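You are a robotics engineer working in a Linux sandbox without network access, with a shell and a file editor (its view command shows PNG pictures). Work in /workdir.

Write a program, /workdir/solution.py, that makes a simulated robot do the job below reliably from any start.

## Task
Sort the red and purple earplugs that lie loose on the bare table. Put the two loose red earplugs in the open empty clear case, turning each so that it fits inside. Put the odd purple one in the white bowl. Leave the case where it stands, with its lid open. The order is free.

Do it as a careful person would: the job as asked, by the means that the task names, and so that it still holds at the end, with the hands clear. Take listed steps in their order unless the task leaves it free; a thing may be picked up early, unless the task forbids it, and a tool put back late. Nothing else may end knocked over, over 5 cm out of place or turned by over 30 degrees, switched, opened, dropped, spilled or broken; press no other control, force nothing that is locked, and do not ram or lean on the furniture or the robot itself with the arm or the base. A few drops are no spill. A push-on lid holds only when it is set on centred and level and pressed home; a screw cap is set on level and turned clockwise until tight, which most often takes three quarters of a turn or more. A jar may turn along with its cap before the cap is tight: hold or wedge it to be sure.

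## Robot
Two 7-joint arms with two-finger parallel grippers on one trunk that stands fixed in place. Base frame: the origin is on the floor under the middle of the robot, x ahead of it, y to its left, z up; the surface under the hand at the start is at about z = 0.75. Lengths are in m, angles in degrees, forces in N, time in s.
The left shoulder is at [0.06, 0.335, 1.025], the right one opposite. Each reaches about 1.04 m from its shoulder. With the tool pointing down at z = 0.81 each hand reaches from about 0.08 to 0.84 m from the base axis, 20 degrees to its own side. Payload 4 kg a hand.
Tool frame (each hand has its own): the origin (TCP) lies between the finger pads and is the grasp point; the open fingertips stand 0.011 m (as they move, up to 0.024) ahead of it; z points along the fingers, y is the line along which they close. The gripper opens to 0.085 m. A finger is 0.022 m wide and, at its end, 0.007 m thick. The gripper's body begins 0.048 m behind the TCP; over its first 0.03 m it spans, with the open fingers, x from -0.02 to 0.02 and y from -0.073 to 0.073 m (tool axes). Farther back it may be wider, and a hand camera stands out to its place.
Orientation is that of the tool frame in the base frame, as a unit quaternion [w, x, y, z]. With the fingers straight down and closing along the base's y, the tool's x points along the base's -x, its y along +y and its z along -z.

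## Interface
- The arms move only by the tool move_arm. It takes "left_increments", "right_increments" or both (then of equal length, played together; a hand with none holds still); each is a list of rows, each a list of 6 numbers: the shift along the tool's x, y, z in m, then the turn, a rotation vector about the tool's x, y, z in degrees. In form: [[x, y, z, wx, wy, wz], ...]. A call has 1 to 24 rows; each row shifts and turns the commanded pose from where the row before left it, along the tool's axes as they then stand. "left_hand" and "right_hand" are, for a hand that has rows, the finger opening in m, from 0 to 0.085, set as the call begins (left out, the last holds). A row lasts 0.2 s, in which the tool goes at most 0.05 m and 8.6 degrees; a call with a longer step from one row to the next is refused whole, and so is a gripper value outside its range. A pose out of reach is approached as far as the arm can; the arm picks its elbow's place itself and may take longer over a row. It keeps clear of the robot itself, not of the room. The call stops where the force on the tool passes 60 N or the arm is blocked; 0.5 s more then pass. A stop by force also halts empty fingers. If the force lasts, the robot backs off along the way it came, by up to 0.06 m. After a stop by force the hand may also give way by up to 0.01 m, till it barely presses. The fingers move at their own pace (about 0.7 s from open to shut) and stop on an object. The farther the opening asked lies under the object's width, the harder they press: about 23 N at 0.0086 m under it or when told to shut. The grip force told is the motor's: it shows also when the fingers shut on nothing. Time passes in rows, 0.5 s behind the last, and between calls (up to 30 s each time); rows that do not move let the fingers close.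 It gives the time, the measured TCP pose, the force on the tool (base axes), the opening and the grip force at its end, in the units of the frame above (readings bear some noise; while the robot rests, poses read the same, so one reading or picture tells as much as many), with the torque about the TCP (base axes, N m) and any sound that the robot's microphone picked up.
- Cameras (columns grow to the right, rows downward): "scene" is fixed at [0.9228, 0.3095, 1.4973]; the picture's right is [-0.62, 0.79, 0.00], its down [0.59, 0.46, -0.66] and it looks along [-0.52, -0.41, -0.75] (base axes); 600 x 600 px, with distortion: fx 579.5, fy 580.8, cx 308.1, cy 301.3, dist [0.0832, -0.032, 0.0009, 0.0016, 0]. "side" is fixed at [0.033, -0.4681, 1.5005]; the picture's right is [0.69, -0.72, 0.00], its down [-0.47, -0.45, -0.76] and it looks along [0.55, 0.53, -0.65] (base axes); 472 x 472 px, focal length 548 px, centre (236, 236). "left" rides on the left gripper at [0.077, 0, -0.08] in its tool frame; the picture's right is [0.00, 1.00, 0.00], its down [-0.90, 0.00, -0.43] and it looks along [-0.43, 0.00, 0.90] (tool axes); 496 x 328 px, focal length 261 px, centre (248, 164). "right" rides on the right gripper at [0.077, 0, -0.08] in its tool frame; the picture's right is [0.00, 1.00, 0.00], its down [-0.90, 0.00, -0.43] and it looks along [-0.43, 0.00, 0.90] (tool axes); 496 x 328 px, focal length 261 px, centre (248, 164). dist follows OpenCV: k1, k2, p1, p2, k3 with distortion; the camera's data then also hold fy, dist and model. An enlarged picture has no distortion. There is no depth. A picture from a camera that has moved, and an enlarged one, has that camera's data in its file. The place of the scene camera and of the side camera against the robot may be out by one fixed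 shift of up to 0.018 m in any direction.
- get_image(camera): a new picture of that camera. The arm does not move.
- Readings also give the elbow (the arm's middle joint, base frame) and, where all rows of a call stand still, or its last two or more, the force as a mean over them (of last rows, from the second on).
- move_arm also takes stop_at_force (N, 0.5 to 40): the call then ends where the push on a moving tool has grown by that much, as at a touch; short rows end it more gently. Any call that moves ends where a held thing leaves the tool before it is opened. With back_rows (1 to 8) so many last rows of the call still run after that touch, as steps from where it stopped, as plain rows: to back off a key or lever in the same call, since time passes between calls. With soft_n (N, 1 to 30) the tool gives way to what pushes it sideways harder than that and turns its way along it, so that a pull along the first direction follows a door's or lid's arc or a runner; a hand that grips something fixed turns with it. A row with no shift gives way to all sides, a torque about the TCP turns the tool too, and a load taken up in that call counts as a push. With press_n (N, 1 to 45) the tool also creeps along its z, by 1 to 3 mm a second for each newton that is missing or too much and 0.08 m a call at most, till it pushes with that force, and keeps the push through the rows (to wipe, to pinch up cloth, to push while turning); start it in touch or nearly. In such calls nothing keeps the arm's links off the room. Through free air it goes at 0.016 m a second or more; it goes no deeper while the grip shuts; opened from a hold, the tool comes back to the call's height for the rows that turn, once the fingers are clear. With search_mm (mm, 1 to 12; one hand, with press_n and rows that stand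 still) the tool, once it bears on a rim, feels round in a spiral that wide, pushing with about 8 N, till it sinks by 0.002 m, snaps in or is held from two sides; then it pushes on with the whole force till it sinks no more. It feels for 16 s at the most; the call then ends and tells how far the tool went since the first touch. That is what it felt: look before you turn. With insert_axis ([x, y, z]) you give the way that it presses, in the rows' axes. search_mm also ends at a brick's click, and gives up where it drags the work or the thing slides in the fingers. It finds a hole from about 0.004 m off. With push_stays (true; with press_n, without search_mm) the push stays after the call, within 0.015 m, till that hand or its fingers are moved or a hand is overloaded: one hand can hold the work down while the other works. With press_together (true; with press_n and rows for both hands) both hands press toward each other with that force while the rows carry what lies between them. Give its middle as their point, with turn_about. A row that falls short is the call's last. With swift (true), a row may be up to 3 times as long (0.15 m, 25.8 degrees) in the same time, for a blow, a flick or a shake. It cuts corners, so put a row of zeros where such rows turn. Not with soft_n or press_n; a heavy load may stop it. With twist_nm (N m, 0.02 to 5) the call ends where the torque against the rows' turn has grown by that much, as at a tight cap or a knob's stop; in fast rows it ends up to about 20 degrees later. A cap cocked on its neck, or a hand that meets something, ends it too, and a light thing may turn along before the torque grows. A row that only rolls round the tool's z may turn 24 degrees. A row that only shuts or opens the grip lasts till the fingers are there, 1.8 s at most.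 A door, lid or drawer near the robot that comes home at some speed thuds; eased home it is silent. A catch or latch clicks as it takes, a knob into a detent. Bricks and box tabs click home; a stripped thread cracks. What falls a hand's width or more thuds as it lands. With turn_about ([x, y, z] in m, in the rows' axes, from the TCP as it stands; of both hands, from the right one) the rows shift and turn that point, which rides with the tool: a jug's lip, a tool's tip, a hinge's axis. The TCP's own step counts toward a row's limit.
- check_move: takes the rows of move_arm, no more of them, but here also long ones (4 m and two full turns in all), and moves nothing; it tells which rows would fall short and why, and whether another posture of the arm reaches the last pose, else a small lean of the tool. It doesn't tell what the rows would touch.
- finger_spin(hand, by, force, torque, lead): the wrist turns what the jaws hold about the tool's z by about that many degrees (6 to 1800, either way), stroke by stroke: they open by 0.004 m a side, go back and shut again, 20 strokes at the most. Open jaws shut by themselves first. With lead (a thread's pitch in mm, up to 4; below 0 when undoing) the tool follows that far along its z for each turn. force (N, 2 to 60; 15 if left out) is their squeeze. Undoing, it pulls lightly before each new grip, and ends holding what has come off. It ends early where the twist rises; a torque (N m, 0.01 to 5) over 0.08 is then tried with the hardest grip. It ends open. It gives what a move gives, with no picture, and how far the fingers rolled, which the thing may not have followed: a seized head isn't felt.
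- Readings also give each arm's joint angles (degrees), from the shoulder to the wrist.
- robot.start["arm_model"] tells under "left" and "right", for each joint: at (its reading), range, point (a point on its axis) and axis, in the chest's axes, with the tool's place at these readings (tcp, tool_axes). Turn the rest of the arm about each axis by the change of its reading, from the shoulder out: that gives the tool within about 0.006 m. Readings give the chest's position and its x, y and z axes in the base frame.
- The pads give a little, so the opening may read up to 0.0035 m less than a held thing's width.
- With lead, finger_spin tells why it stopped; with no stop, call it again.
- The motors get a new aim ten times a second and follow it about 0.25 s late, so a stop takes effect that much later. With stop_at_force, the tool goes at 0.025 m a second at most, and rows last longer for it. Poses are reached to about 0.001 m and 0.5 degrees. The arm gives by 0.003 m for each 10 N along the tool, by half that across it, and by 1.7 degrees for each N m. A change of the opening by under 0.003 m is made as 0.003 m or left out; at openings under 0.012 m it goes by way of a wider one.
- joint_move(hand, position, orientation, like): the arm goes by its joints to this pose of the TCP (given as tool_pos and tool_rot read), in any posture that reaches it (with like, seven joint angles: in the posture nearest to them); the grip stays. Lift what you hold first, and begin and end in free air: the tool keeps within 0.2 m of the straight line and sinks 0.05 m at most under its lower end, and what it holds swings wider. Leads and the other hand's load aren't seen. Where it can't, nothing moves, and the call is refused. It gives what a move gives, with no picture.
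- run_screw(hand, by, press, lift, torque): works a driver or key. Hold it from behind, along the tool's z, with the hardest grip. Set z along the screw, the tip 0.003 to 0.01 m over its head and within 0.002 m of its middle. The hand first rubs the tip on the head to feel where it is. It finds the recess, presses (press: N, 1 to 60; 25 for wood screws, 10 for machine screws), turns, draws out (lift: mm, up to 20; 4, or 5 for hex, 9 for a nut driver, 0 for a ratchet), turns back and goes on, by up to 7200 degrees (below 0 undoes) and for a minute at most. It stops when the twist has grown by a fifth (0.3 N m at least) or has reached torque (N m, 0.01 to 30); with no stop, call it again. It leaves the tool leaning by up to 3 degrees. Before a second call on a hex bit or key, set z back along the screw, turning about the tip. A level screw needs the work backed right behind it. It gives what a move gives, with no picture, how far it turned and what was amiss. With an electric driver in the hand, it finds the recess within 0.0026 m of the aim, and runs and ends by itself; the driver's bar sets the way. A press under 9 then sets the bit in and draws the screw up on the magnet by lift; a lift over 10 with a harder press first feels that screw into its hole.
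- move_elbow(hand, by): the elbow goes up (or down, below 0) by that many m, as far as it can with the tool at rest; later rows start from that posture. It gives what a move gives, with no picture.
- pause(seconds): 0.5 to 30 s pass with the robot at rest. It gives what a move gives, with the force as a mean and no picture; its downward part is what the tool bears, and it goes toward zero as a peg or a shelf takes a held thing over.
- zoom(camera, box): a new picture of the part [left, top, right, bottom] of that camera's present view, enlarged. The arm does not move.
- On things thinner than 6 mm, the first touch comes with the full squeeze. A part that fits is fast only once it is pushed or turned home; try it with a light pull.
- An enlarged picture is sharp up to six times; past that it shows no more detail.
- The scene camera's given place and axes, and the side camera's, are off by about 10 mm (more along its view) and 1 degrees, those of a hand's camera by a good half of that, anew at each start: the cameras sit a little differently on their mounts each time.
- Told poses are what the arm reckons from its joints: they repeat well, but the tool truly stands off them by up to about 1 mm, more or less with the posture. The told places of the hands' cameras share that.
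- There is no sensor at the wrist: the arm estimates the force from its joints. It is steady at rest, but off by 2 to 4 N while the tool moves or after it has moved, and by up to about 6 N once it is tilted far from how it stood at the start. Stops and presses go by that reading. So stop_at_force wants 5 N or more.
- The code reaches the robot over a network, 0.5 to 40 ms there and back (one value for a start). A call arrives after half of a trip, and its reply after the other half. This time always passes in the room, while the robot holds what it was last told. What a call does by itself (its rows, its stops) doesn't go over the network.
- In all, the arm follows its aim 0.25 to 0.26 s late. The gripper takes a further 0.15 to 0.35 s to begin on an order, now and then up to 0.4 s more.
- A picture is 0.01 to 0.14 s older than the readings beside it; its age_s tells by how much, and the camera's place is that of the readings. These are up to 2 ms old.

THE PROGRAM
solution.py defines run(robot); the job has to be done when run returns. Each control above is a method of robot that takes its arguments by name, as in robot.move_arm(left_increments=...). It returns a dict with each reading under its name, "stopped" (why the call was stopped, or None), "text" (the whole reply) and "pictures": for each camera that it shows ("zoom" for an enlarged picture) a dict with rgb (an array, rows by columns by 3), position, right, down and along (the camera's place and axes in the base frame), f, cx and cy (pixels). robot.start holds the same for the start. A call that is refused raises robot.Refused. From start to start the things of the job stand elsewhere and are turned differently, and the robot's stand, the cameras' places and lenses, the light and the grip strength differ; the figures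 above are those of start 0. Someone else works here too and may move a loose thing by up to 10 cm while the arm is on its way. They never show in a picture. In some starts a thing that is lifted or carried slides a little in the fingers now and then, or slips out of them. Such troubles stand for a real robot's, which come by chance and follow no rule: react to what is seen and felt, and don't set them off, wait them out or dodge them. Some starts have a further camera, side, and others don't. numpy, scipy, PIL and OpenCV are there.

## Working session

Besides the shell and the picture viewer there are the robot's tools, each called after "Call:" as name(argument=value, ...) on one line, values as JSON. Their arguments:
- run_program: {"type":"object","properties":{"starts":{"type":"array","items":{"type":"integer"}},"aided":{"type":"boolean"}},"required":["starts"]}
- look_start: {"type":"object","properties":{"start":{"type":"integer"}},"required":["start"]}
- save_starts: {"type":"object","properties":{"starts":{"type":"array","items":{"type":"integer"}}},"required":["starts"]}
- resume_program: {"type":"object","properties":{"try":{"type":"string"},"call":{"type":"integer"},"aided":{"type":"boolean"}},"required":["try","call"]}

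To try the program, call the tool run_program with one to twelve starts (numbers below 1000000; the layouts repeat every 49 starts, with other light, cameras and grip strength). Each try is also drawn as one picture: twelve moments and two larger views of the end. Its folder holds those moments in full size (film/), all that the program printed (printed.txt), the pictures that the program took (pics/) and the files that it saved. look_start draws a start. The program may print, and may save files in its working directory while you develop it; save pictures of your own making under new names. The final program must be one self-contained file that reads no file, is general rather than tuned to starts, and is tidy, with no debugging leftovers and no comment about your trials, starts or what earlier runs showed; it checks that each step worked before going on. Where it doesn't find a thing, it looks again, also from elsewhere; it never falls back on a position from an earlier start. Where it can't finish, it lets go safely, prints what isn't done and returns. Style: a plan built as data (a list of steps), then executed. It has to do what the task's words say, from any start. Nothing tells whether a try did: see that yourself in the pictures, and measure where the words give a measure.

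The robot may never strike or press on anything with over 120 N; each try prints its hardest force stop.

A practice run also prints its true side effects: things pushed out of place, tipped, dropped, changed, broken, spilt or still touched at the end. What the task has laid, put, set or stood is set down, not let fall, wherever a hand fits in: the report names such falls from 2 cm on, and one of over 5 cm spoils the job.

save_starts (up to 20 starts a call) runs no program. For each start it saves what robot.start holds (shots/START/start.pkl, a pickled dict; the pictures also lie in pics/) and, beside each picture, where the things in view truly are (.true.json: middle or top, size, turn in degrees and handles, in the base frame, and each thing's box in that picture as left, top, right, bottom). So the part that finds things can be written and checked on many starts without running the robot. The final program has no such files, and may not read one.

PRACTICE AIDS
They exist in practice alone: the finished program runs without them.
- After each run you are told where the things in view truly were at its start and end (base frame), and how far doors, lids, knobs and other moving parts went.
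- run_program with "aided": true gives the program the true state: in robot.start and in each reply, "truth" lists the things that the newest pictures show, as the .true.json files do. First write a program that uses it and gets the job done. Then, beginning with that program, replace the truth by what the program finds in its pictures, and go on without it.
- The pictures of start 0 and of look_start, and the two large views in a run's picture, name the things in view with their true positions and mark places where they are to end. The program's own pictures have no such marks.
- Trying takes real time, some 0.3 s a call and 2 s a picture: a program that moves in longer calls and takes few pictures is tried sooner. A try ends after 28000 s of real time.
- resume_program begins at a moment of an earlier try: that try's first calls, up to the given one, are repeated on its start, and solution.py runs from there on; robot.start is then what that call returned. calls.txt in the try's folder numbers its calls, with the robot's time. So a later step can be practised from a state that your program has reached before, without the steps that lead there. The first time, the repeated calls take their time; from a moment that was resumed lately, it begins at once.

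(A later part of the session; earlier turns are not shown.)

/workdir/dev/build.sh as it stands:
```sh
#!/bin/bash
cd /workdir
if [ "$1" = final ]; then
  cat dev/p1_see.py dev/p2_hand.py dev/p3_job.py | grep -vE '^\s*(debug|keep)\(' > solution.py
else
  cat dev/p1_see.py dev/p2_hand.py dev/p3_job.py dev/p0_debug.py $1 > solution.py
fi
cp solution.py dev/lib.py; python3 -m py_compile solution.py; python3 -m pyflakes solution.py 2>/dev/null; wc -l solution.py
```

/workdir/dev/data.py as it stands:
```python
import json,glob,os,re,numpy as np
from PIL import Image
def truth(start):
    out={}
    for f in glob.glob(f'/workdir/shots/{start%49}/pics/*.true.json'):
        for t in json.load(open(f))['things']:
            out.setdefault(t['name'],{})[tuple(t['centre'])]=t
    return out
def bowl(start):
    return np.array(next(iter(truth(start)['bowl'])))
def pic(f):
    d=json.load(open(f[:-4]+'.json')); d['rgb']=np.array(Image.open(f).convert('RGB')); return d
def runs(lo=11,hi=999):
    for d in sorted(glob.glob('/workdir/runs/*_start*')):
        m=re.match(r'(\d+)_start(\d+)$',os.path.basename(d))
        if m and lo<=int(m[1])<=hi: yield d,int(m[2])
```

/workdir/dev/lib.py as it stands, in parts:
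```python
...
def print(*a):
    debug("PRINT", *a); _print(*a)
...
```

Call:
run_program(starts=[5022,5138,5226,7001,7040,7077,7115,7152,7190,7233,7268,7311])

```text
start 5022: the program ran to its end; ended at 263 s after 143 calls; force stops 0; side effects: none; picture: runs/023_start5022/film.png
truly, at the start (base frame, m): earplug middle [0.58, -0.14, 0.755], turned -67.0 degrees; spare case middle [0.671, 0.075, 0.755], turned -94.0 degrees; earplug middle [0.878, 0.12, 0.755], turned 75.0 degrees; earplug middle [0.596, 0.167, 0.755], turned -33.0 degrees; bowl middle [0.488, -0.265, 0.773], turned 13.0 degrees; jar lid middle [0.63, -0.45, 0.859], turned 180.0 degrees; knobbed jar middle [0.63, -0.45, 0.8], turned 180.0 degrees; case lid middle [0.695, -0.15, 0.784], turned to -0.0 degrees (shut 0.0, open 170.0); earplug middle [0.689, -0.152, 0.775], turned -79.0 degrees; case lid middle [0.697, -0.187, 0.766], turned to -0.0 degrees (shut 0.0, open 170.0); earplug middle [0.691, -0.189, 0.758], turned -80.0 degrees; earplug case middle [0.695, -0.15, 0.773], turned -172.0 degrees; earplug middle [0.702, -0.149, 0.775], turned 101.0 degrees; sorting tray middle [0.58, 0.28, 0.761], turned -88.0 degrees; case lid middle [0.694, -0.113, 0.784], turned to -0.0 degrees (shut 0.0, open 170.0); earplug case middle [0.697, -0.188, 0.756], turned -173.0 degrees
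truly, at the end (base frame, m): earplug middle [0.668, 0.067, 0.757], turned -3.0 degrees; spare case middle [0.671, 0.075, 0.755], turned -94.0 degrees; earplug middle [0.67, 0.082, 0.757], turned 0.0 degrees; earplug middle [0.486, -0.264, 0.762], turned -54.0 degrees; bowl middle [0.488, -0.265, 0.773], turned 13.0 degrees; jar lid middle [0.63, -0.45, 0.859], turned 180.0 degrees; spare zip bag middle [0.577, 0.553, 0.751]; knobbed jar middle [0.63, -0.45, 0.8], turned 180.0 degrees; sorting tray middle [0.58, 0.28, 0.761], turned -88.0 degrees; kitchen scale tare button middle [0.729, 0.495, 0.769], slid to -0.0 (shut 0.0, open 0.002)
truly, parts that move: case lid turns from 0 (shut) to 170 (open) degrees: -0 at the start, -0 to -0 on the way, -0 at the end; case lid turns from 0 (shut) to 170 (open) degrees: -0 at the start, -0 to -0 on the way, -0 at the end; case lid turns from 0 (shut) to 170 (open) degrees: -0 at the start, -0 to -0 on the way, -0 at the end; kitchen scale tare button slides from 0 (shut) to 2 (open) mm: -0 at the start, -0 to -0 on the way, -0 at the end; case lid turns from 0 (shut) to 170 (open) degrees: 145.3 at the start, 145.3 to 145.3 on the way, 145.3 at the end; case lid turns from 0 (shut) to 170 (open) degrees: 145.3 at the start, 145.3 to 145.3 on the way, 145.3 at the end; case lid turns from 0 (shut) to 170 (open) degrees: -0 at the start, -0 to -0 on the way, -0 at the end; case lid turns from 0 (shut) to 170 (open) degrees: -0 at the start, -0 to -0 on the way, -0 at the end
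done: the purple earplug in the white bowl
done: the first red earplug in the case
done: the second red earplug in the case
done: the purple earplug still in the white bowl

start 5138: the program ran to its end; ended at 269 s after 142 calls; force stops 0; side effects: none; picture: runs/023_start5138/film.png
truly, at the start (base frame, m): earplug middle [0.844, -0.098, 0.755], turned -133.0 degrees; spare case middle [0.756, -0.023, 0.755], turned 124.0 degrees; earplug middle [0.854, 0.153, 0.755], turned 11.0 degrees; earplug middle [0.706, 0.152, 0.755], turned -84.0 degrees; bowl middle [0.484, -0.179, 0.773], turned -108.0 degrees; jar lid middle [0.63, -0.45, 0.859], turned 180.0 degrees; knobbed jar middle [0.63, -0.45, 0.8], turned 180.0 degrees; case lid middle [0.695, -0.15, 0.784], turned to -0.0 degrees (shut 0.0, open 170.0); earplug middle [0.689, -0.152, 0.775], turned -79.0 degrees; case lid middle [0.697, -0.187, 0.766], turned to -0.0 degrees (shut 0.0, open 170.0); earplug middle [0.691, -0.189, 0.758], turned -80.0 degrees; earplug case middle [0.695, -0.15, 0.773], turned -172.0 degrees; earplug middle [0.702, -0.149, 0.775], turned 101.0 degrees; case lid middle [0.694, -0.113, 0.784], turned to -0.0 degrees (shut 0.0, open 170.0); earplug middle [0.694, -0.12, 0.775], turned 3.0 degrees; earplug middle [0.704, -0.186, 0.758], turned 100.0 degrees
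truly, at the end (base frame, m): earplug middle [0.754, -0.016, 0.757], turned -148.0 degrees; spare case middle [0.756, -0.023, 0.755], turned 124.0 degrees; earplug middle [0.76, -0.03, 0.757], turned 31.0 degrees; earplug middle [0.483, -0.177, 0.762], turned -50.0 degrees; bowl middle [0.484, -0.179, 0.773], turned -108.0 degrees; jar lid middle [0.63, -0.45, 0.859], turned 180.0 degrees; knobbed jar middle [0.63, -0.45, 0.8], turned 180.0 degrees; sorting tray middle [0.58, 0.28, 0.761], turned -88.0 degrees
truly, parts that move: case lid turns from 0 (shut) to 170 (open) degrees: -0 at the start, -0 to -0 on the way, -0 at the end; case lid turns from 0 (shut) to 170 (open) degrees: -0 at the start, -0 to -0 on the way, -0 at the end; case lid turns from 0 (shut) to 170 (open) degrees: -0 at the start, -0 to -0 on the way, -0 at the end; kitchen scale tare button slides from 0 (shut) to 2 (open) mm: -0 at the start, -0 to -0 on the way, -0 at the end; case lid turns from 0 (shut) to 170 (open) degrees: 145.3 at the start, 145.3 to 145.3 on the way, 145.3 at the end; case lid turns from 0 (shut) to 170 (open) degrees: 145.3 at the start, 145.3 to 145.4 on the way, 145.4 at the end; case lid turns from 0 (shut) to 170 (open) degrees: -0 at the start, -0 to -0 on the way, -0 at the end; case lid turns from 0 (shut) to 170 (open) degrees: -0 at the start, -0 to -0 on the way, -0 at the end
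done: the purple earplug in the white bowl
done: the first red earplug in the case
done: the second red earplug in the case
done: the purple earplug still in the white bowl

start 5226: the program ran to its end; ended at 255 s after 140 calls; force stops 0; side effects: none; picture: runs/023_start5226/film.png
truly, at the start (base frame, m): earplug middle [0.473, 0.112, 0.755], turned -112.0 degrees; spare case middle [0.539, 0.064, 0.755], turned -99.0 degrees; earplug middle [0.803, 0.223, 0.755], turned 177.0 degrees; earplug middle [0.72, 0.189, 0.755], turned 119.0 degrees; bowl middle [0.547, -0.118, 0.773], turned -93.0 degrees; case lid middle [0.695, -0.1, 0.784], turned to -0.0 degrees (shut 0.0, open 170.0); earplug middle [0.689, -0.102, 0.775], turned -79.0 degrees; sorting tray middle [0.58, 0.33, 0.761], turned -88.0 degrees; case lid middle [0.694, -0.063, 0.784], turned to -0.0 degrees (shut 0.0, open 170.0); earplug case middle [0.696, -0.1, 0.773], turned -172.0 degrees; earplug middle [0.702, -0.099, 0.775], turned 101.0 degrees; earplug middle [0.694, -0.07, 0.775], turned 3.0 degrees; case lid middle [0.697, -0.137, 0.766], turned to -0.0 degrees (shut 0.0, open 170.0); case lid middle [0.695, -0.096, 0.766], turned to -0.0 degrees (shut 0.0, open 170.0); earplug middle [0.693, -0.056, 0.775], turned -177.0 degrees; earplug middle [0.691, -0.139, 0.758], turned -80.0 degrees
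truly, at the end (base frame, m): earplug middle [0.541, 0.064, 0.757], turned 174.0 degrees; spare case middle [0.539, 0.064, 0.755], turned -99.0 degrees; earplug middle [0.54, 0.054, 0.757], turned 171.0 degrees; earplug middle [0.549, -0.118, 0.762], turned 138.0 degrees; bowl middle [0.547, -0.118, 0.773], turned -93.0 degrees; jar lid middle [0.63, -0.4, 0.859], turned 180.0 degrees; knobbed jar middle [0.63, -0.4, 0.8], turned 180.0 degrees; spare zip bag middle [0.577, 0.603, 0.751]; sorting tray middle [0.58, 0.33, 0.761], turned -88.0 degrees; kitchen scale tare button middle [0.729, 0.545, 0.769], slid to -0.0 (shut 0.0, open 0.002)
truly, parts that move: case lid turns from 0 (shut) to 170 (open) degrees: -0 at the start, -0 to -0 on the way, -0 at the end; case lid turns from 0 (shut) to 170 (open) degrees: -0 at the start, -0 to -0 on the way, -0 at the end; case lid turns from 0 (shut) to 170 (open) degrees: -0 at the start, -0 to -0 on the way, -0 at the end; case lid turns from 0 (shut) to 170 (open) degrees: -0 at the start, -0 to -0 on the way, -0 at the end; kitchen scale tare button slides from 0 (shut) to 2 (open) mm: -0 at the start, -0 to -0 on the way, -0 at the end; case lid turns from 0 (shut) to 170 (open) degrees: 145.3 at the start, 145.3 to 145.5 on the way, 145.5 at the end; case lid turns from 0 (shut) to 170 (open) degrees: -0 at the start, -0 to -0 on the way, -0 at the end; case lid turns from 0 (shut) to 170 (open) degrees: 145.3 at the start, 145.3 to 145.5 on the way, 145.5 at the end
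done: the purple earplug in the white bowl
done: the first red earplug in the case
done: the second red earplug in the case
done: the purple earplug still in the white bowl

start 7001: the program ran to its end; ended at 246 s after 139 calls; force stops 0; side effects: none; picture: runs/023_start7001/film.png
truly, at the start (base frame, m): earplug middle [0.666, 0.025, 0.755], turned 66.0 degrees; spare case middle [0.62, -0.046, 0.755], turned 158.0 degrees; earplug middle [0.76, 0.196, 0.755], turned 141.0 degrees; earplug middle [0.535, 0.178, 0.755], turned -9.0 degrees; bowl middle [0.608, -0.171, 0.773], turned -74.0 degrees; sorting tray middle [0.63, 0.33, 0.761], turned -88.0 degrees; case lid middle [0.606, -0.079, 0.767], turned to 145.3 degrees (shut 0.0, open 170.0); case lid middle [0.745, -0.1, 0.784], turned to -0.0 degrees (shut 0.0, open 170.0); earplug middle [0.739, -0.102, 0.775], turned -79.0 degrees; jar lid middle [0.68, -0.4, 0.859], turned 180.0 degrees; case lid middle [0.744, -0.063, 0.784], turned to -0.0 degrees (shut 0.0, open 170.0); earplug case middle [0.746, -0.1, 0.773], turned -172.0 degrees; case lid middle [0.747, -0.137, 0.766], turned to -0.0 degrees (shut 0.0, open 170.0); earplug middle [0.752, -0.099, 0.775], turned 101.0 degrees; earplug middle [0.744, -0.07, 0.775], turned 3.0 degrees; earplug middle [0.741, -0.139, 0.758], turned -80.0 degrees
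truly, at the end (base frame, m): earplug middle [0.612, -0.045, 0.757], turned 65.0 degrees; spare case middle [0.62, -0.046, 0.755], turned 158.0 degrees; earplug middle [0.629, -0.047, 0.757], turned -118.0 degrees; earplug middle [0.607, -0.172, 0.762], turned 17.0 degrees; bowl middle [0.608, -0.171, 0.773], turned -74.0 degrees; jar lid middle [0.68, -0.4, 0.859], turned 180.0 degrees; spare zip bag middle [0.627, 0.603, 0.751]; knobbed jar middle [0.68, -0.4, 0.8], turned 180.0 degrees; sorting tray middle [0.63, 0.33, 0.761], turned -88.0 degrees
truly, parts that move: case lid turns from 0 (shut) to 170 (open) degrees: 145.3 at the start, 145.3 to 145.3 on the way, 145.3 at the end; case lid turns from 0 (shut) to 170 (open) degrees: -0 at the start, -0 to -0 on the way, -0 at the end; case lid turns from 0 (shut) to 170 (open) degrees: -0 at the start, -0 to -0 on the way, -0 at the end; case lid turns from 0 (shut) to 170 (open) degrees: -0 at the start, -0 to -0 on the way, -0 at the end; case lid turns from 0 (shut) to 170 (open) degrees: -0 at the start, -0 to -0 on the way, -0 at the end; case lid turns from 0 (shut) to 170 (open) degrees: -0 at the start, -0 to -0 on the way, -0 at the end; case lid turns from 0 (shut) to 170 (open) degrees: 145.3 at the start, -0 to 145.3 on the way, 145.3 at the end; case lid turns from 0 (shut) to 170 (open) degrees: -0 at the start, -0 to -0 on the way, -0 at the end
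done: the purple earplug in the white bowl
done: the first red earplug in the case
done: the second red earplug in the case
done: the purple earplug still in the white bowl

start 7040: the program ran to its end; ended at 246 s after 138 calls; force stops 0; side effects: none; picture: runs/023_start7040/film.png
truly, at the start (base frame, m): earplug middle [0.865, -0.092, 0.755], turned -149.0 degrees; spare case middle [0.539, 0.055, 0.755], turned 166.0 degrees; earplug middle [0.692, 0.155, 0.755], turned 130.0 degrees; earplug middle [0.546, 0.388, 0.755], turned -163.0 degrees; bowl middle [0.547, -0.18, 0.773], turned 164.0 degrees; sorting tray middle [0.63, 0.28, 0.761], turned -88.0 degrees; case lid middle [0.531, 0.02, 0.767], turned to 145.3 degrees (shut 0.0, open 170.0); case lid middle [0.745, -0.15, 0.784], turned to -0.0 degrees (shut 0.0, open 170.0); earplug middle [0.739, -0.152, 0.775], turned -79.0 degrees; jar lid middle [0.68, -0.45, 0.859], turned 180.0 degrees; case lid middle [0.744, -0.113, 0.784], turned to -0.0 degrees (shut 0.0, open 170.0); earplug case middle [0.745, -0.15, 0.773], turned -172.0 degrees; earplug middle [0.744, -0.12, 0.775], turned 3.0 degrees; earplug middle [0.752, -0.149, 0.775], turned 101.0 degrees; case lid middle [0.747, -0.187, 0.766], turned to -0.0 degrees (shut 0.0, open 170.0); earplug middle [0.741, -0.189, 0.758], turned -80.0 degrees
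truly, at the end (base frame, m): earplug middle [0.547, 0.054, 0.757], turned -106.0 degrees; spare case middle [0.539, 0.055, 0.755], turned 166.0 degrees; earplug middle [0.533, 0.059, 0.757], turned -103.0 degrees; earplug middle [0.55, -0.183, 0.762], turned 133.0 degrees; bowl middle [0.547, -0.18, 0.773], turned 164.0 degrees; jar lid middle [0.68, -0.45, 0.859], turned 180.0 degrees; spare zip bag middle [0.627, 0.553, 0.751]; knobbed jar middle [0.68, -0.45, 0.8], turned 180.0 degrees; sorting tray middle [0.63, 0.28, 0.761], turned -88.0 degrees
truly, parts that move: case lid turns from 0 (shut) to 170 (open) degrees: 145.3 at the start, 145.3 to 145.3 on the way, 145.3 at the end; case lid turns from 0 (shut) to 170 (open) degrees: -0 at the start, -0 to -0 on the way, -0 at the end; case lid turns from 0 (shut) to 170 (open) degrees: -0 at the start, -0 to -0 on the way, -0 at the end; case lid turns from 0 (shut) to 170 (open) degrees: -0 at the start, -0 to -0 on the way, -0 at the end; case lid turns from 0 (shut) to 170 (open) degrees: 145.3 at the start, 145.3 to 145.3 on the way, 145.3 at the end; case lid turns from 0 (shut) to 170 (open) degrees: -0 at the start, -0 to -0 on the way, -0 at the end; case lid turns from 0 (shut) to 170 (open) degrees: -0 at the start, -0 to -0 on the way, -0 at the end; case lid turns from 0 (shut) to 170 (open) degrees: -0 at the start, -0 to -0 on the way, -0 at the end
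done: the purple earplug in the white bowl
done: the first red earplug in the case
done: the second red earplug in the case
done: the purple earplug still in the white bowl

start 7077: the program ran to its end; ended at 341 s after 176 calls; force stops 0; side effects: none; picture: runs/023_start7077/film.png
truly, at the start (base frame, m): earplug middle [0.875, 0.006, 0.755], turned -109.0 degrees; spare case middle [0.689, -0.043, 0.755], turned 41.0 degrees; earplug middle [0.667, 0.351, 0.755], turned -75.0 degrees; earplug middle [0.676, 0.262, 0.755], turned -21.0 degrees; bowl middle [0.509, -0.264, 0.773], turned 116.0 degrees; sorting tray middle [0.58, 0.28, 0.761], turned -88.0 degrees; case lid middle [0.694, -0.113, 0.784], turned to -0.0 degrees (shut 0.0, open 170.0); case lid middle [0.695, -0.15, 0.784], turned to -0.0 degrees (shut 0.0, open 170.0); earplug middle [0.689, -0.152, 0.775], turned -79.0 degrees; earplug middle [0.694, -0.12, 0.775], turned 3.0 degrees; earplug middle [0.693, -0.106, 0.775], turned -177.0 degrees; case lid middle [0.666, -0.016, 0.767], turned to 145.3 degrees (shut 0.0, open 170.0); earplug case middle [0.694, -0.113, 0.773], turned -90.0 degrees; earplug case middle [0.695, -0.15, 0.773], turned -172.0 degrees; case lid middle [0.694, -0.109, 0.766], turned to -0.0 degrees (shut 0.0, open 170.0); earplug middle [0.702, -0.149, 0.775], turned 101.0 degrees
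truly, at the end (base frame, m): earplug middle [0.696, -0.039, 0.757], turned 132.0 degrees; spare case middle [0.689, -0.043, 0.755], turned 41.0 degrees; earplug middle [0.681, -0.046, 0.757], turned -47.0 degrees; earplug middle [0.508, -0.263, 0.762], turned -52.0 degrees; bowl middle [0.509, -0.264, 0.773], turned 116.0 degrees; jar lid middle [0.63, -0.45, 0.859], turned 180.0 degrees; spare zip bag middle [0.577, 0.553, 0.751]; knobbed jar middle [0.63, -0.45, 0.8], turned 180.0 degrees; sorting tray middle [0.58, 0.28, 0.761], turned -88.0 degrees; kitchen scale tare button middle [0.729, 0.495, 0.769], slid to -0.0 (shut 0.0, open 0.002)
truly, parts that move: case lid turns from 0 (shut) to 170 (open) degrees: -0 at the start, -0 to -0 on the way, -0 at the end; case lid turns from 0 (shut) to 170 (open) degrees: -0 at the start, -0 to -0 on the way, -0 at the end; case lid turns from 0 (shut) to 170 (open) degrees: 145.3 at the start, 145.3 to 145.3 on the way, 145.3 at the end; case lid turns from 0 (shut) to 170 (open) degrees: -0 at the start, -0 to -0 on the way, -0 at the end; kitchen scale tare button slides from 0 (shut) to 2 (open) mm: -0 at the start, -0 to -0 on the way, -0 at the end; case lid turns from 0 (shut) to 170 (open) degrees: 145.3 at the start, 145.3 to 145.3 on the way, 145.3 at the end; case lid turns from 0 (shut) to 170 (open) degrees: -0 at the start, -0 to -0 on the way, -0 at the end; case lid turns from 0 (shut) to 170 (open) degrees: -0 at the start, -0 to -0 on the way, -0 at the end
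the first red earplug in the case: the fingers closed beside the red earplug
done: the purple earplug in the white bowl
done: the first red earplug in the case
done: the second red earplug in the case
done: the purple earplug still in the white bowl

start 7115: the program ran to its end; ended at 251 s after 139 calls; force stops 0; side effects: none; picture: runs/023_start7115/film.png
truly, at the start (base frame, m): earplug middle [0.853, -0.153, 0.755], turned -112.0 degrees; spare case middle [0.719, 0.028, 0.755], turned -75.0 degrees; earplug middle [0.795, 0.162, 0.755], turned 76.0 degrees; earplug middle [0.629, 0.141, 0.755], turned -119.0 degrees; bowl middle [0.522, 0.061, 0.773], turned 18.0 degrees; sorting tray middle [0.63, 0.28, 0.761], turned -88.0 degrees
truly, at the end (base frame, m): earplug middle [0.721, 0.021, 0.757], turned -163.0 degrees; spare case middle [0.719, 0.028, 0.755], turned -75.0 degrees; earplug middle [0.715, 0.034, 0.757], turned 18.0 degrees; earplug middle [0.522, 0.062, 0.762], turned 150.0 degrees; bowl middle [0.522, 0.061, 0.773], turned 18.0 degrees; jar lid middle [0.68, -0.45, 0.859], turned 180.0 degrees; spare zip bag middle [0.627, 0.553, 0.751]; knobbed jar middle [0.68, -0.45, 0.8], turned 180.0 degrees; sorting tray middle [0.63, 0.28, 0.761], turned -88.0 degrees
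truly, parts that move: case lid turns from 0 (shut) to 170 (open) degrees: 145.3 at the start, 145.3 to 145.4 on the way, 145.4 at the end; case lid turns from 0 (shut) to 170 (open) degrees: -0 at the start, -0 to -0 on the way, -0 at the end; case lid turns from 0 (shut) to 170 (open) degrees: -0 at the start, -0 to -0 on the way, -0 at the end; case lid turns from 0 (shut) to 170 (open) degrees: 145.3 at the start, 145.3 to 145.4 on the way, 145.4 at the end; kitchen scale tare button slides from 0 (shut) to 2 (open) mm: -0 at the start, -0 to -0 on the way, -0 at the end; case lid turns from 0 (shut) to 170 (open) degrees: -0 at the start, -0 to -0 on the way, -0 at the end; case lid turns from 0 (shut) to 170 (open) degrees: -0 at the start, -0 to -0 on the way, -0 at the end; case lid turns from 0 (shut) to 170 (open) degrees: -0 at the start, -0 to -0 on the way, -0 at the end
done: the purple earplug in the white bowl
done: the first red earplug in the case
done: the second red earplug in the case
done: the purple earplug still in the white bowl

start 7152: the program ran to its end; ended at 200 s after 117 calls; force stops 0; side effects: none; picture: runs/023_start7152/film.png
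truly, at the start (base frame, m): earplug middle [0.624, -0.005, 0.755], turned -58.0 degrees; spare case middle [0.78, 0.089, 0.755], turned -80.0 degrees; earplug middle [0.66, 0.111, 0.755], turned 68.0 degrees; earplug middle [0.584, 0.163, 0.755], turned 80.0 degrees; bowl middle [0.559, -0.129, 0.773], turned -139.0 degrees; case lid middle [0.744, -0.113, 0.784], turned to -0.0 degrees (shut 0.0, open 170.0); case lid middle [0.745, -0.15, 0.784], turned to -0.0 degrees (shut 0.0, open 170.0); earplug middle [0.739, -0.152, 0.775], turned -79.0 degrees; earplug middle [0.744, -0.12, 0.775], turned 3.0 degrees; sorting tray middle [0.63, 0.28, 0.761], turned -88.0 degrees; earplug middle [0.743, -0.106, 0.775], turned -177.0 degrees; earplug case middle [0.744, -0.113, 0.773], turned -90.0 degrees; earplug case middle [0.745, -0.15, 0.773], turned -172.0 degrees; earplug middle [0.752, -0.149, 0.775], turned 101.0 degrees; case lid middle [0.744, -0.109, 0.766], turned to -0.0 degrees (shut 0.0, open 170.0); earplug middle [0.736, -0.111, 0.758], turned -81.0 degrees
truly, at the end (base frame, m): earplug middle [0.776, 0.098, 0.757], turned 9.0 degrees; spare case middle [0.78, 0.089, 0.755], turned -80.0 degrees; earplug middle [0.78, 0.088, 0.757], turned 11.0 degrees; earplug middle [0.56, -0.13, 0.762], turned -44.0 degrees; bowl middle [0.559, -0.129, 0.773], turned -139.0 degrees; spare zip bag middle [0.627, 0.553, 0.751]; sorting tray middle [0.63, 0.28, 0.761], turned -88.0 degrees
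truly, parts that move: case lid turns from 0 (shut) to 170 (open) degrees: -0 at the start, -0 to -0 on the way, -0 at the end; case lid turns from 0 (shut) to 170 (open) degrees: -0 at the start, -0 to -0 on the way, -0 at the end; case lid turns from 0 (shut) to 170 (open) degrees: -0 at the start, -0 to -0 on the way, -0 at the end; case lid turns from 0 (shut) to 170 (open) degrees: 145.3 at the start, 145.3 to 145.3 on the way, 145.3 at the end; case lid turns from 0 (shut) to 170 (open) degrees: 145.3 at the start, 145.3 to 145.3 on the way, 145.3 at the end; kitchen scale tare button slides from 0 (shut) to 2 (open) mm: -0 at the start, -0 to -0 on the way, -0 at the end; case lid turns from 0 (shut) to 170 (open) degrees: -0 at the start, -0 to -0 on the way, -0 at the end; case lid turns from 0 (shut) to 170 (open) degrees: -0 at the start, -0 to -0 on the way, -0 at the end
done: the purple earplug in the white bowl
done: the first red earplug in the case
done: the second red earplug in the case
done: the purple earplug still in the white bowl

start 7190: the program ran to its end; ended at 204 s after 117 calls; force stops 0; side effects: none; picture: runs/023_start7190/film.png
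truly, at the start (base frame, m): earplug middle [0.474, -0.056, 0.755], turned -148.0 degrees; spare case middle [0.523, 0.046, 0.755], turned -55.0 degrees; earplug middle [0.843, 0.13, 0.755], turned -167.0 degrees; earplug middle [0.666, 0.195, 0.755], turned -66.0 degrees; bowl middle [0.567, -0.153, 0.773], turned -90.0 degrees; sorting tray middle [0.58, 0.28, 0.761], turned -88.0 degrees; case lid middle [0.696, -0.15, 0.784], turned to -0.0 degrees (shut 0.0, open 170.0); earplug middle [0.689, -0.152, 0.775], turned -79.0 degrees; case lid middle [0.694, -0.113, 0.784], turned to -0.0 degrees (shut 0.0, open 170.0); earplug case middle [0.696, -0.15, 0.773], turned -172.0 degrees; earplug middle [0.694, -0.119, 0.775], turned 3.0 degrees; earplug middle [0.702, -0.148, 0.775], turned 101.0 degrees; case lid middle [0.697, -0.187, 0.766], turned to -0.0 degrees (shut 0.0, open 170.0); earplug middle [0.693, -0.106, 0.775], turned -177.0 degrees; case lid middle [0.695, -0.146, 0.766], turned to -0.0 degrees (shut 0.0, open 170.0); earplug case middle [0.694, -0.113, 0.773], turned -90.0 degrees
truly, at the end (base frame, m): earplug middle [0.524, 0.049, 0.757], turned -140.0 degrees; spare case middle [0.523, 0.046, 0.755], turned -55.0 degrees; earplug middle [0.529, 0.038, 0.757], turned -144.0 degrees; earplug middle [0.566, -0.151, 0.762], turned -45.0 degrees; bowl middle [0.567, -0.153, 0.773], turned -90.0 degrees; spare zip bag middle [0.577, 0.553, 0.751]; knobbed jar middle [0.63, -0.45, 0.8], turned 180.0 degrees; sorting tray middle [0.58, 0.28, 0.761], turned -88.0 degrees; kitchen scale tare button middle [0.729, 0.495, 0.769], slid to -0.0 (shut 0.0, open 0.002)
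truly, parts that move: case lid turns from 0 (shut) to 170 (open) degrees: -0 at the start, -0 to -0 on the way, -0 at the end; case lid turns from 0 (shut) to 170 (open) degrees: -0 at the start, -0 to -0 on the way, -0 at the end; case lid turns from 0 (shut) to 170 (open) degrees: -0 at the start, -0 to -0 on the way, -0 at the end; case lid turns from 0 (shut) to 170 (open) degrees: -0 at the start, -0 to -0 on the way, -0 at the end; kitchen scale tare button slides from 0 (shut) to 2 (open) mm: -0 at the start, -0 to -0 on the way, -0 at the end; case lid turns from 0 (shut) to 170 (open) degrees: 145.3 at the start, -0 to 145.4 on the way, 145.4 at the end; case lid turns from 0 (shut) to 170 (open) degrees: 145.3 at the start, 145.3 to 145.4 on the way, 145.4 at the end; case lid turns from 0 (shut) to 170 (open) degrees: -0 at the start, -0 to -0 on the way, -0 at the end
done: the purple earplug in the white bowl
done: the first red earplug in the case
done: the second red earplug in the case
done: the purple earplug still in the white bowl

start 7233: the program ran to its end; ended at 225 s after 127 calls; force stops 0; side effects: none; picture: runs/023_start7233/film.png
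truly, at the start (base frame, m): earplug middle [0.518, 0.055, 0.755], turned -126.0 degrees; spare case middle [0.49, -0.039, 0.755], turned 177.0 degrees; earplug middle [0.595, 0.141, 0.755], turned 148.0 degrees; earplug middle [0.485, 0.278, 0.755], turned -55.0 degrees; bowl middle [0.738, 0.011, 0.773], turned 96.0 degrees; case lid middle [0.488, -0.075, 0.767], turned to 145.3 degrees (shut 0.0, open 170.0); sorting tray middle [0.58, 0.28, 0.761], turned -88.0 degrees; case lid middle [0.694, -0.113, 0.784], turned to -0.0 degrees (shut 0.0, open 170.0); case lid middle [0.695, -0.15, 0.784], turned to -0.0 degrees (shut 0.0, open 170.0); earplug middle [0.693, -0.106, 0.775], turned -177.0 degrees; earplug middle [0.694, -0.12, 0.775], turned 3.0 degrees; earplug middle [0.689, -0.152, 0.775], turned -79.0 degrees; earplug case middle [0.694, -0.113, 0.773], turned -90.0 degrees; case lid middle [0.694, -0.109, 0.766], turned to -0.0 degrees (shut 0.0, open 170.0); earplug case middle [0.695, -0.15, 0.773], turned -172.0 degrees; earplug middle [0.702, -0.149, 0.775], turned 101.0 degrees
truly, at the end (base frame, m): earplug middle [0.483, -0.037, 0.757], turned -92.0 degrees; spare case middle [0.49, -0.039, 0.755], turned 177.0 degrees; earplug middle [0.497, -0.036, 0.757], turned -90.0 degrees; earplug middle [0.736, 0.012, 0.762], turned -26.0 degrees; bowl middle [0.738, 0.011, 0.773], turned 96.0 degrees; jar lid middle [0.63, -0.45, 0.859], turned 180.0 degrees; spare zip bag middle [0.577, 0.553, 0.751]; knobbed jar middle [0.63, -0.45, 0.8], turned 180.0 degrees; sorting tray middle [0.58, 0.28, 0.761], turned -88.0 degrees
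truly, parts that move: case lid turns from 0 (shut) to 170 (open) degrees: 145.3 at the start, 145.3 to 145.4 on the way, 145.4 at the end; case lid turns from 0 (shut) to 170 (open) degrees: -0 at the start, -0 to -0 on the way, -0 at the end; case lid turns from 0 (shut) to 170 (open) degrees: -0 at the start, -0 to -0 on the way, -0 at the end; case lid turns from 0 (shut) to 170 (open) degrees: -0 at the start, -0 to -0 on the way, -0 at the end; kitchen scale tare button slides from 0 (shut) to 2 (open) mm: -0 at the start, -0 to -0 on the way, -0 at the end; case lid turns from 0 (shut) to 170 (open) degrees: 145.3 at the start, 145.3 to 145.4 on the way, 145.4 at the end; case lid turns from 0 (shut) to 170 (open) degrees: -0 at the start, -0 to -0 on the way, -0 at the end; case lid turns from 0 (shut) to 170 (open) degrees: -0 at the start, -0 to -0 on the way, -0 at the end
done: the purple earplug in the white bowl
done: the first red earplug in the case
done: the second red earplug in the case
done: the purple earplug still in the white bowl

start 7268: the program ran to its end; ended at 221 s after 124 calls; force stops 0; side effects: none; picture: runs/023_start7268/film.png
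truly, at the start (base frame, m): earplug middle [0.597, -0.106, 0.755], turned 30.0 degrees; spare case middle [0.471, -0.165, 0.755], turned 53.0 degrees; earplug middle [0.486, 0.115, 0.755], turned -79.0 degrees; earplug middle [0.489, 0.193, 0.755], turned 166.0 degrees; bowl middle [0.561, -0.271, 0.773], turned -96.0 degrees; case lid middle [0.442, -0.144, 0.767], turned to 145.3 degrees (shut 0.0, open 170.0); sorting tray middle [0.58, 0.28, 0.761], turned -88.0 degrees; jar lid middle [0.63, -0.45, 0.859], turned 180.0 degrees; case lid middle [0.696, -0.15, 0.784], turned to -0.0 degrees (shut 0.0, open 170.0); earplug middle [0.689, -0.152, 0.775], turned -79.0 degrees; case lid middle [0.694, -0.113, 0.784], turned to -0.0 degrees (shut 0.0, open 170.0); earplug middle [0.694, -0.119, 0.775], turned 3.0 degrees; earplug case middle [0.696, -0.15, 0.773], turned -172.0 degrees; earplug middle [0.702, -0.148, 0.775], turned 101.0 degrees; earplug middle [0.693, -0.106, 0.775], turned -177.0 degrees; case lid middle [0.697, -0.187, 0.766], turned to -0.0 degrees (shut 0.0, open 170.0)
truly, at the end (base frame, m): earplug middle [0.475, -0.157, 0.757], turned -37.0 degrees; spare case middle [0.471, -0.165, 0.755], turned 53.0 degrees; earplug middle [0.465, -0.169, 0.757], turned -36.0 degrees; earplug middle [0.561, -0.271, 0.762], turned -173.0 degrees; bowl middle [0.561, -0.271, 0.773], turned -96.0 degrees; jar lid middle [0.63, -0.45, 0.859], turned 180.0 degrees; spare zip bag middle [0.577, 0.553, 0.751]; knobbed jar middle [0.63, -0.45, 0.8], turned 180.0 degrees; sorting tray middle [0.58, 0.28, 0.761], turned -88.0 degrees; case lid middle [0.442, -0.144, 0.767], turned to 145.3 degrees (shut 0.0, open 170.0); kitchen scale tare button middle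 [0.729, 0.495, 0.769], slid to -0.0 (shut 0.0, open 0.002)
truly, parts that move: case lid turns from 0 (shut) to 170 (open) degrees: 145.3 at the start, 145.3 to 145.3 on the way, 145.3 at the end; case lid turns from 0 (shut) to 170 (open) degrees: -0 at the start, -0 to -0 on the way, -0 at the end; case lid turns from 0 (shut) to 170 (open) degrees: -0 at the start, -0 to -0 on the way, -0 at the end; case lid turns from 0 (shut) to 170 (open) degrees: -0 at the start, -0 to -0 on the way, -0 at the end; case lid turns from 0 (shut) to 170 (open) degrees: 145.3 at the start, 145.3 to 145.3 on the way, 145.3 at the end; kitchen scale tare button slides from 0 (shut) to 2 (open) mm: -0 at the start, -0 to -0 on the way, -0 at the end; case lid turns from 0 (shut) to 170 (open) degrees: -0 at the start, -0 to -0 on the way, -0 at the end; case lid turns from 0 (shut) to 170 (open) degrees: -0 at the start, -0 to -0 on the way, -0 at the end
done: the purple earplug in the white bowl
done: the first red earplug in the case
done: the second red earplug in the case
done: the purple earplug still in the white bowl

start 7311: the program ran to its end; ended at 252 s after 139 calls; force stops 0; side effects: none; picture: runs/023_start7311/film.png
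truly, at the start (base frame, m): earplug middle [0.853, -0.153, 0.755], turned -112.0 degrees; spare case middle [0.719, 0.028, 0.755], turned -75.0 degrees; earplug middle [0.795, 0.162, 0.755], turned 76.0 degrees; earplug middle [0.629, 0.141, 0.755], turned -120.0 degrees; bowl middle [0.522, 0.061, 0.773], turned 18.0 degrees; sorting tray middle [0.63, 0.28, 0.761], turned -88.0 degrees; case lid middle [0.753, 0.037, 0.767], turned to 145.3 degrees (shut 0.0, open 170.0); earplug middle [0.805, 0.291, 0.76]; earplug middle [0.814, 0.245, 0.76]; jar lid middle [0.68, -0.45, 0.859], turned 180.0 degrees; earplug middle [0.816, 0.336, 0.76]; sorting tray middle [0.83, 0.28, 0.761], turned -93.0 degrees; earplug middle [0.849, 0.274, 0.76]; earplug middle [0.856, 0.231, 0.76]; spare zip bag middle [0.627, 0.553, 0.751]; knobbed jar middle [0.68, -0.45, 0.8], turned 180.0 degrees
truly, at the end (base frame, m): earplug middle [0.721, 0.02, 0.757], turned -166.0 degrees; spare case middle [0.719, 0.028, 0.755], turned -75.0 degrees; earplug middle [0.715, 0.034, 0.757], turned 14.0 degrees; earplug middle [0.525, 0.06, 0.762], turned 149.0 degrees; bowl middle [0.522, 0.061, 0.773], turned 18.0 degrees; jar lid middle [0.68, -0.45, 0.859], turned 180.0 degrees; spare zip bag middle [0.627, 0.553, 0.751]; knobbed jar middle [0.68, -0.45, 0.8], turned 180.0 degrees; sorting tray middle [0.63, 0.28, 0.761], turned -88.0 degrees
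truly, parts that move: case lid turns from 0 (shut) to 170 (open) degrees: 145.3 at the start, 145.3 to 145.3 on the way, 145.3 at the end; case lid turns from 0 (shut) to 170 (open) degrees: 145.3 at the start, 145.3 to 145.3 on the way, 145.3 at the end; case lid turns from 0 (shut) to 170 (open) degrees: -0 at the start, -0 to -0 on the way, -0 at the end; case lid turns from 0 (shut) to 170 (open) degrees: -0 at the start, -0 to -0 on the way, -0 at the end; case lid turns from 0 (shut) to 170 (open) degrees: -0 at the start, -0 to -0 on the way, -0 at the end; case lid turns from 0 (shut) to 170 (open) degrees: -0 at the start, -0 to -0 on the way, -0 at the end; case lid turns from 0 (shut) to 170 (open) degrees: -0 at the start, -0 to -0 on the way, -0 at the end; case lid turns from 0 (shut) to 170 (open) degrees: -0 at the start, -0 to -0 on the way, -0 at the end
done: the purple earplug in the white bowl
done: the first red earplug in the case
done: the second red earplug in the case
done: the purple earplug still in the white bowl
```

```bash
cd /workdir; cut -c1-230 runs/023_start7077/log.txt | sed -n 14,45p; echo; grep -h "in bowl\|case again\|bowl again" runs/023_*/log.txt | sed 's/^\[[^]]*\] //' | sort | awk '{printf "%s | ", $0} END {print ""}' | cut -c1-3500; grep -c push runs/023_*/log.txt; grep -h "STOPPED" runs/023_*/log.txt | cut -c1-160
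```

```text
[48 t86 c6] in bowl 1.108
[50 t90 c6] found [Plug(r [875.    6.4 755.5] yaw 71 pitch 0 doubt 0.0)]
[66 t117 c8] calibration right [-3.61  0.47  0.3   0.44  0.14 -0.37  0.36  0.05] [0.12 0.25 0.22 0.15 0.24 0.16 0.11]
[68 t120 c9] case guesses [Case([689.3 -42.9] yaw 131.1 s 0.061), Case([665.1 -17. ] yaw -44.9 s 0.034), Case([689.5 -43. ] yaw 40.1 s 0.029)]
[72 t128 c12] case Case([689.4 -43.7] yaw 130.7 s 0.161) Case([689.5 -43.2] yaw 130.8 s 0.149) [0.1, 0.14, 0.15, 0.29]
[79 t142 c13] plugs red [1.12 1.11] misfit 0.09 [Plug(r [875.2   5.3 755.9] yaw -110 pitch -0 doubt 0.0)] top [-1]
[79 t142 c14] grip Grip(Pose([877.4   8.6 758.6] yaw 56 lean [22. 33.]) open 0.025 held Plug(r [-5.1  0.  -0.1] yaw -180 pitch -39 doubt 0.0) sq True cost 11.2) plug Plug(r [875.2   5.3 755.5] yaw -110 pitch 0 doubt 0.0)
[82 t146 c14] last look [-0.388 -0.137  0.   ]
[84 t152 c14] at grip [-0.59  -0.007  0.709] None
[85 t153 c14] STOPPED move_arm stopped in row 2 (right hand): the held thing left the tool; the commanded pose is now the measured one
[85 t153 c14] shut 0.007 0.0056 0.6
[85 t153 c14] PRINT the first red earplug in the case: the fingers closed beside the red earplug
[89 t161 c17] case Case([689.2 -43.6] yaw 130.6 s 0.175) Case([689.6 -43.1] yaw 130.9 s 0.189) [0.09, 0.16, 0.17, 0.34]
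[91 t168 c17] found [Plug(r [882.4  11.4 755.5] yaw -138 pitch 0 doubt 0.0)]
[98 t180 c22] plugs red [1.11 1.09] misfit 0.1 [Plug(r [881.6  10.  754.8] yaw -137 pitch -2 doubt 0.0)] top [-1.9]
[98 t180 c23] grip Grip(Pose([885.1  11.9 757.7] yaw 29 lean [29. 16.]) open 0.025 held Plug(r [-4.5  0.  -0.3] yaw -180 pitch -33 doubt 0.0) sq True cost 9.9) plug Plug(r [881.6  10.  755.5] yaw -137 pitch 0 doubt 0.0)
[101 t186 c23] last look [-0.035  0.036  0.   ]
[103 t191 c23] at grip [ 0.638  0.377 -0.594] None
[104 t192 c23] shut 0.007 0.0087 5
[108 t198 c24] case again [-0.524 -0.062  0.   ] 0.1771 0.1661
[113 t203 c24] release Pose([697.1 -41.5 768.4] yaw -49 lean [ 22. -25.]) [-0.01   0.579 -0.003] 0.0087 None
[119 t213 c26] case Case([689.1 -43.6] yaw 130.7 s 0.173) Case([689.4 -43.2] yaw 131.0 s 0.185) [0.12, 0.16, 0.17, 0.34]
[119 t213 c27] plugs red [1.14 1.14] misfit 0.13 [Plug(r [695.7 -39.1 759.2] yaw 133 pitch -7 doubt 0.0)] top [3.7]
[119 t213 c27] slot 3.55 [-0.29  6.49] 2.541
[123 t225 c27] found [Plug(r [666.8 351.4 755.5] yaw 107 pitch 0 doubt 0.0)]
[130 t234 c29] plugs red [1.14 1.09] misfit 0.1 [Plug(r [667.1 350.5 755.1] yaw -74 pitch 1 doubt 0.0)] top [-2]
[130 t234 c31] grip Grip(Pose([667.1 350.5 751.7] yaw -74 lean [0. 0.]) open 0.016 held Plug(r [ 0.   0.  -3.8] yaw 0 pitch 0 doubt 0.0) sq True cost 3.0) plug Plug(r [667.1 350.5 755.5] yaw -74 pitch 0 doubt 0.0)
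[134 t244 c31] last look [ 0.039 -0.179  0.   ]
[136 t249 c31] at grip [-0.365 -0.666  0.7  ] None
[137 t250 c31] shut 0.007 0.0087 8.5
[141 t256 c32] case again [-0.685 -0.067  0.   ] -0.6763 0.1648
[146 t262 c32] release Pose([684.  -48.1 764.8] yaw -47 lean [ 2. -2.]) [-0.981  0.005  0.661] 0.0087 None

bowl again [0. 0. 0.] 0.7189 | bowl again [0. 0. 0.] 0.7429 | bowl again [0. 0. 0.] 0.744 | bowl again [0. 0. 0.] 0.7466 | bowl again [0. 0. 0.] 0.7554 | bowl again [0. 0. 0.] 0.7692 | bowl again [0. 0. 0.] 0.7744 | bowl again [0. 0. 0.] 0.7866 | bowl again [0. 0. 0.] 0.7972 | bowl again [0. 0. 0.] 0.808 | bowl again [2. 0. 0.] 0.7431 | bowl again [2. 0. 0.] 0.7888 | case again [ 0.014 -0.494  0.   ] -0.004049 0.1476 | case again [ 0.017 -0.02   0.   ] -0.1905 0.1958 | case again [ 0.038 -0.079  0.   ] -0.1212 0.1579 | case again [ 0.409 -0.135  0.   ] 0.1836 0.1522 | case again [ 0.709 -0.299  0.   ] -0.0353 0.1206 | case again [-0.009 -0.776  0.   ] -0.3405 0.1479 | case again [-0.042 -0.166  0.   ] -0.3214 0.1423 | case again [-0.066  0.221  0.   ] 0.6162 0.1465 | case again [-0.071 -0.168  0.   ] 0.285 0.1841 | case again [-0.072  0.521  0.   ] 0.7827 0.1514 | case again [-0.15   0.099  0.   ] 0.2354 0.1609 | case again [-0.213  0.341  0.   ] 0.1622 0.1444 | case again [-0.222  0.076  0.   ] 0.242 0.1446 | case again [-0.253 -0.394  0.   ] 0.3138 0.1366 | case again [-0.34  -0.558  0.   ] 0.11 0.1751 | case again [-0.48   0.257  0.   ] -0.04294 0.1308 | case again [-0.524 -0.062  0.   ] 0.1771 0.1661 | case again [-0.685 -0.067  0.   ] -0.6763 0.1648 | case again [-0.723 -0.62   0.   ] -0.2926 0.1494 | case again [-1.65 -0.86  0.  ] -0.2445 0.1554 | case again [0.012 0.128 0.   ] 0.3256 0.153 | case again [0.015 0.037 0.   ] -0.3533 0.1887 | case again [0.047 0.632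 0.   ] 0.846 0.1415 | case again [0.648 0.721 0.   ] -0.04275 0.1562 | in bowl 0 | in bowl 0 | in bowl 0 | in bowl 0 | in bowl 0 | in bowl 0 | in bowl 0 | in bowl 0 | in bowl 0 | in bowl 0 | in bowl 0 | in bowl 0 | in bowl 1.096 | in bowl 1.101 | in bowl 1.108 | in bowl 1.112 | in bowl 1.115 | in bowl 1.124 | in bowl 1.127 | in bowl 1.133 | in bowl 1.14 | in bowl 1.18 | in bowl 1.192 | in bowl 1.202 | in bowl 1.225 | in bowl 1.225 | in bowl 1.237 | in bowl 1.246 | in bowl 1.249 | in bowl 1.257 | in bowl 1.261 | in bowl 1.299 | in bowl 1.35 | in bowl 1.366 | in bowl 1.485 | in bowl 1.489 | 
runs/023_start5022/log.txt:0
runs/023_start5138/log.txt:0
runs/023_start5226/log.txt:0
runs/023_start7001/log.txt:0
runs/023_start7040/log.txt:0
runs/023_start7077/log.txt:2
runs/023_start7115/log.txt:0
runs/023_start7152/log.txt:0
runs/023_start7190/log.txt:0
runs/023_start7233/log.txt:1
runs/023_start7268/log.txt:0
runs/023_start7311/log.txt:0
[85 t153 c14] STOPPED move_arm stopped in row 2 (right hand): the held thing left the tool; the commanded pose is now the measured one
```

```bash
cd /workdir; cat > dev/t36.py <<'E'
import sys; sys.path.insert(0,'/workdir/dev')
from data import *
n=0
for d,s in runs(int(sys.argv[1])):
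    if not os.path.exists(d+'/log.txt') or d.split('/')[-1][:3] in('015','016','017'): continue
    T=truth(s); P=[np.array(c[:2])*1000 for c in T['earplug'] if c[2]<.757]; C=np.array(next(iter(T['spare case']))[:2])*1000 if 'spare case' in T else None; n+=1
    for l in open(d+'/log.txt'):
        m=re.search(r'release Pose\(\[\s*(\S+)\s+(\S+)',l)
        if m: P.append(np.array([float(m[1]),float(m[2])]))
        m=re.search(r'plug Plug\((.) \[\s*(\S+)\s+(\S+)',l)
        if m:
            p=np.array([float(m[2]),float(m[3])]); g=min(np.linalg.norm(p-q) for q in P)
            if g>10: print(d[14:],l[:16],m[1],p,round(g))
        m=re.search(r'\] case Case\(\[\s*(\S+)\s+(\S+?)\s*\].*? s (\S+)\)',l)
        if m and C is not None and float(m[3])>.08 and np.linalg.norm(np.array([float(m[1]),float(m[2])])-C)>6: print(d[14:],'case',l[:70])
print(n)
E
python3 dev/t36.py 13; cat runs/0{14,18,19,20,22,23}_*/printed.txt | grep -v "^done" | sed 's/^[^:]*: //' | cut -c1-90 | sort | uniq -c
```

```text
014_start15 case [114 t195 c38] case Case([715.   17.9] yaw -41.1 s 0.087) Case([715.5 
014_start15 case [120 t211 c43] case Case([714.8  17.9] yaw -40.3 s 0.091) Case([715.6 
014_start15 case [126 t226 c49] case Case([715.1  17.8] yaw -40.3 s 0.081) Case([715.3 
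018_start494956 [147 t261 c37] g r [865.8 137.2] 35
022_start5378 [122 t218 c31] g r [896.9 118.2] 27
58
      1 no loose purple earplug is to be seen
     20 the bowl has moved
      1 the case has moved
      2 the fingers closed beside the red earplug
      1 the fingers met something beside the purple earplug
      2 the fingers met something beside the red earplug
      3 the left hand was stopped: stopped in row 3 (left hand): the held thing left the tool; the
      4 the left hand was stopped: stopped in row 4 (left hand): the held thing left the tool; the
      2 the purple earplug has left the fingers
      1 the purple earplug in the white bowl
      1 the purple earplug still in the white bowl
```

```bash
cd /workdir; cat dev/mkfault.py; cat dev/x_fault.py | head -90; grep -n "FAULTS" runs/015_start19/solution.py | head -3 | cut -c1-900
```

```text
"""python3 dev/mkfault.py "{start: [(kind, nth, args...)]}" builds solution.py with injected faults"""
import sys, pickle, subprocess, numpy as np
spec = eval(sys.argv[1]); out = {}
for s, f in spec.items():
    st = pickle.load(open(f"/workdir/shots/{s}/start.pkl", "rb"))
    out[tuple(np.round(np.r_[st["left_tool_pos"], st["right_tool_pos"]], 4).tolist())] = f
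assert len(out) == len(spec)
open("/tmp/x.py", "w").write(open("/workdir/dev/x_fault.py").read() + f"FAULTS = {out!r}\n")
subprocess.run(["/workdir/dev/build.sh", "/tmp/x.py"])


# ---------------------------------------------------------------- dev only: fault injection (FAULTS is filled in by dev/mkfault.py)
_F = [[]]
_N = {}
def _hit(kind):
    _N[kind] = _N.get(kind, 0) + 1
    for f in _F[0]:
        if f[0] == kind and f[1] == _N[kind]:
            debug("FAULT", f); return f[2:]
def _truth(tag):
    t = _ROBOT[3] or []
    debug("TRUTH", tag, [(x["name"][:7], np.round(1000 * np.array(x["centre"])).tolist(), x.get("yaw"), x.get("tilt"), x.get("foot_top_z")) for x in t
                         if x["name"] == "spare case" or x["name"] == "earplug" and any(y["name"] == "spare case" and gap(y["centre"], x["centre"]) < 0.05 for y in t)])
_release, _carry, _pick, _cal, _inspect_case, _pic, _pib = Job.release, Job.carry, Job.pick, Hand.calibrate, Job.inspect_case, Job.put_in_case, Job.put_in_bowl
def _shift_case(job, d):
    job.case = Case(job.case.centre + d, job.case.yaw, job.case.score); job.slots = [(p + d, y, c) for p, y, c in job.slots]
    job.leads["case"] = [job.case.centre]; job.at_home["case"] = [replace(p, centre=p.centre + d) for p in job.at_home["case"]]
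def release(self, pose):
    if self.case and gap(pose.tip, self.case.centre) < 0.03:
        f = _hit("bias")   # toward hinge, outward from the middle, yaw, up   (mm, mm, deg, mm)
        if f:
            local = self.case.local(pose.tip); side = np.sign(local[1]) or 1
            pose = Pose(pose.tip + turn(self.case.yaw) @ [f[0] / 1000, side * f[1] / 1000, f[3] / 1000], pose.yaw + f[2], pose.lean)
            self.carrier.move(pose.shifted([0, 0, 0.014]), step=0.015)
    _release(self, pose)
def carry(self, goal):
    f = _hit("drop")
    if f:
        hand = self.carrier
        mid = Pose(hand.pose.tip + f[0] * (goal.tip - hand.pose.tip), hand.pose.yaw + f[0] * (goal.yaw - hand.pose.yaw), hand.pose.lean + f[0] * (goal.lean - hand.pose.lean))
        _carry(self, mid); a = hand.asked; hand.set_opening(0.02); hand.set_opening(a)
        raise Setback("injected slip")
    _carry(self, goal)
def pick(self, hand, plug, others=(), strangers=()):
    f = _hit("plug")
    if f: plug = replace(plug, centre=plug.centre + [f[0] / 1000, f[1] / 1000, 0])
    _pick(self, hand, plug, others, strangers)
def calibrate(self, plug):
    f = _hit("cal")
    if f: plug = replace(plug, centre=plug.centre + [f[0] / 1000, f[1] / 1000, 0])
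    _cal(self, plug)
def inspect_case(self, hand):
    f = _hit("case2")
    if f: _shift_case(self, np.array([f[0] / 1000, f[1] / 1000, 0]))
    _inspect_case(self, hand); _truth("case")
def put_in_case(self, pose):
    f = _hit("case")
    if f: d = np.array([f[0] / 1000, f[1] / 1000, 0]); _shift_case(self, d); pose = pose.shifted(d)
    _pic(self, pose)
def put_in_bowl(self, pose):
    f = _hit("bowl")
    if f: d = np.array([f[0] / 1000, f[1] / 1000, 0]); self.bowl = self.bowl + d; self.leads["bowl"] = [self.bowl]; pose = pose.shifted(d)
    _pib(self, pose)
Job.release, Job.carry, Job.pick, Hand.calibrate, Job.inspect_case, Job.put_in_case, Job.put_in_bowl = release, carry, pick, calibrate, inspect_case, put_in_case, put_in_bowl
_run2 = run
def run(robot):
    key = min(FAULTS, key=lambda k: np.linalg.norm(np.array(k) - np.r_[robot.start["left_tool_pos"], robot.start["right_tool_pos"]]))
    _F[0] = FAULTS[key]; debug("FAULTS", _F[0])
    _run2(robot)
1356:# ---------------------------------------------------------------- dev only: fault injection (FAULTS is filled in by dev/mkfault.py)
1411:    key = min(FAULTS, key=lambda k: np.linalg.norm(np.array(k) - np.r_[robot.start["left_tool_pos"], robot.start["right_tool_pos"]]))
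1412:    _F[0] = FAULTS[key]; debug("FAULTS", _F[0])
```

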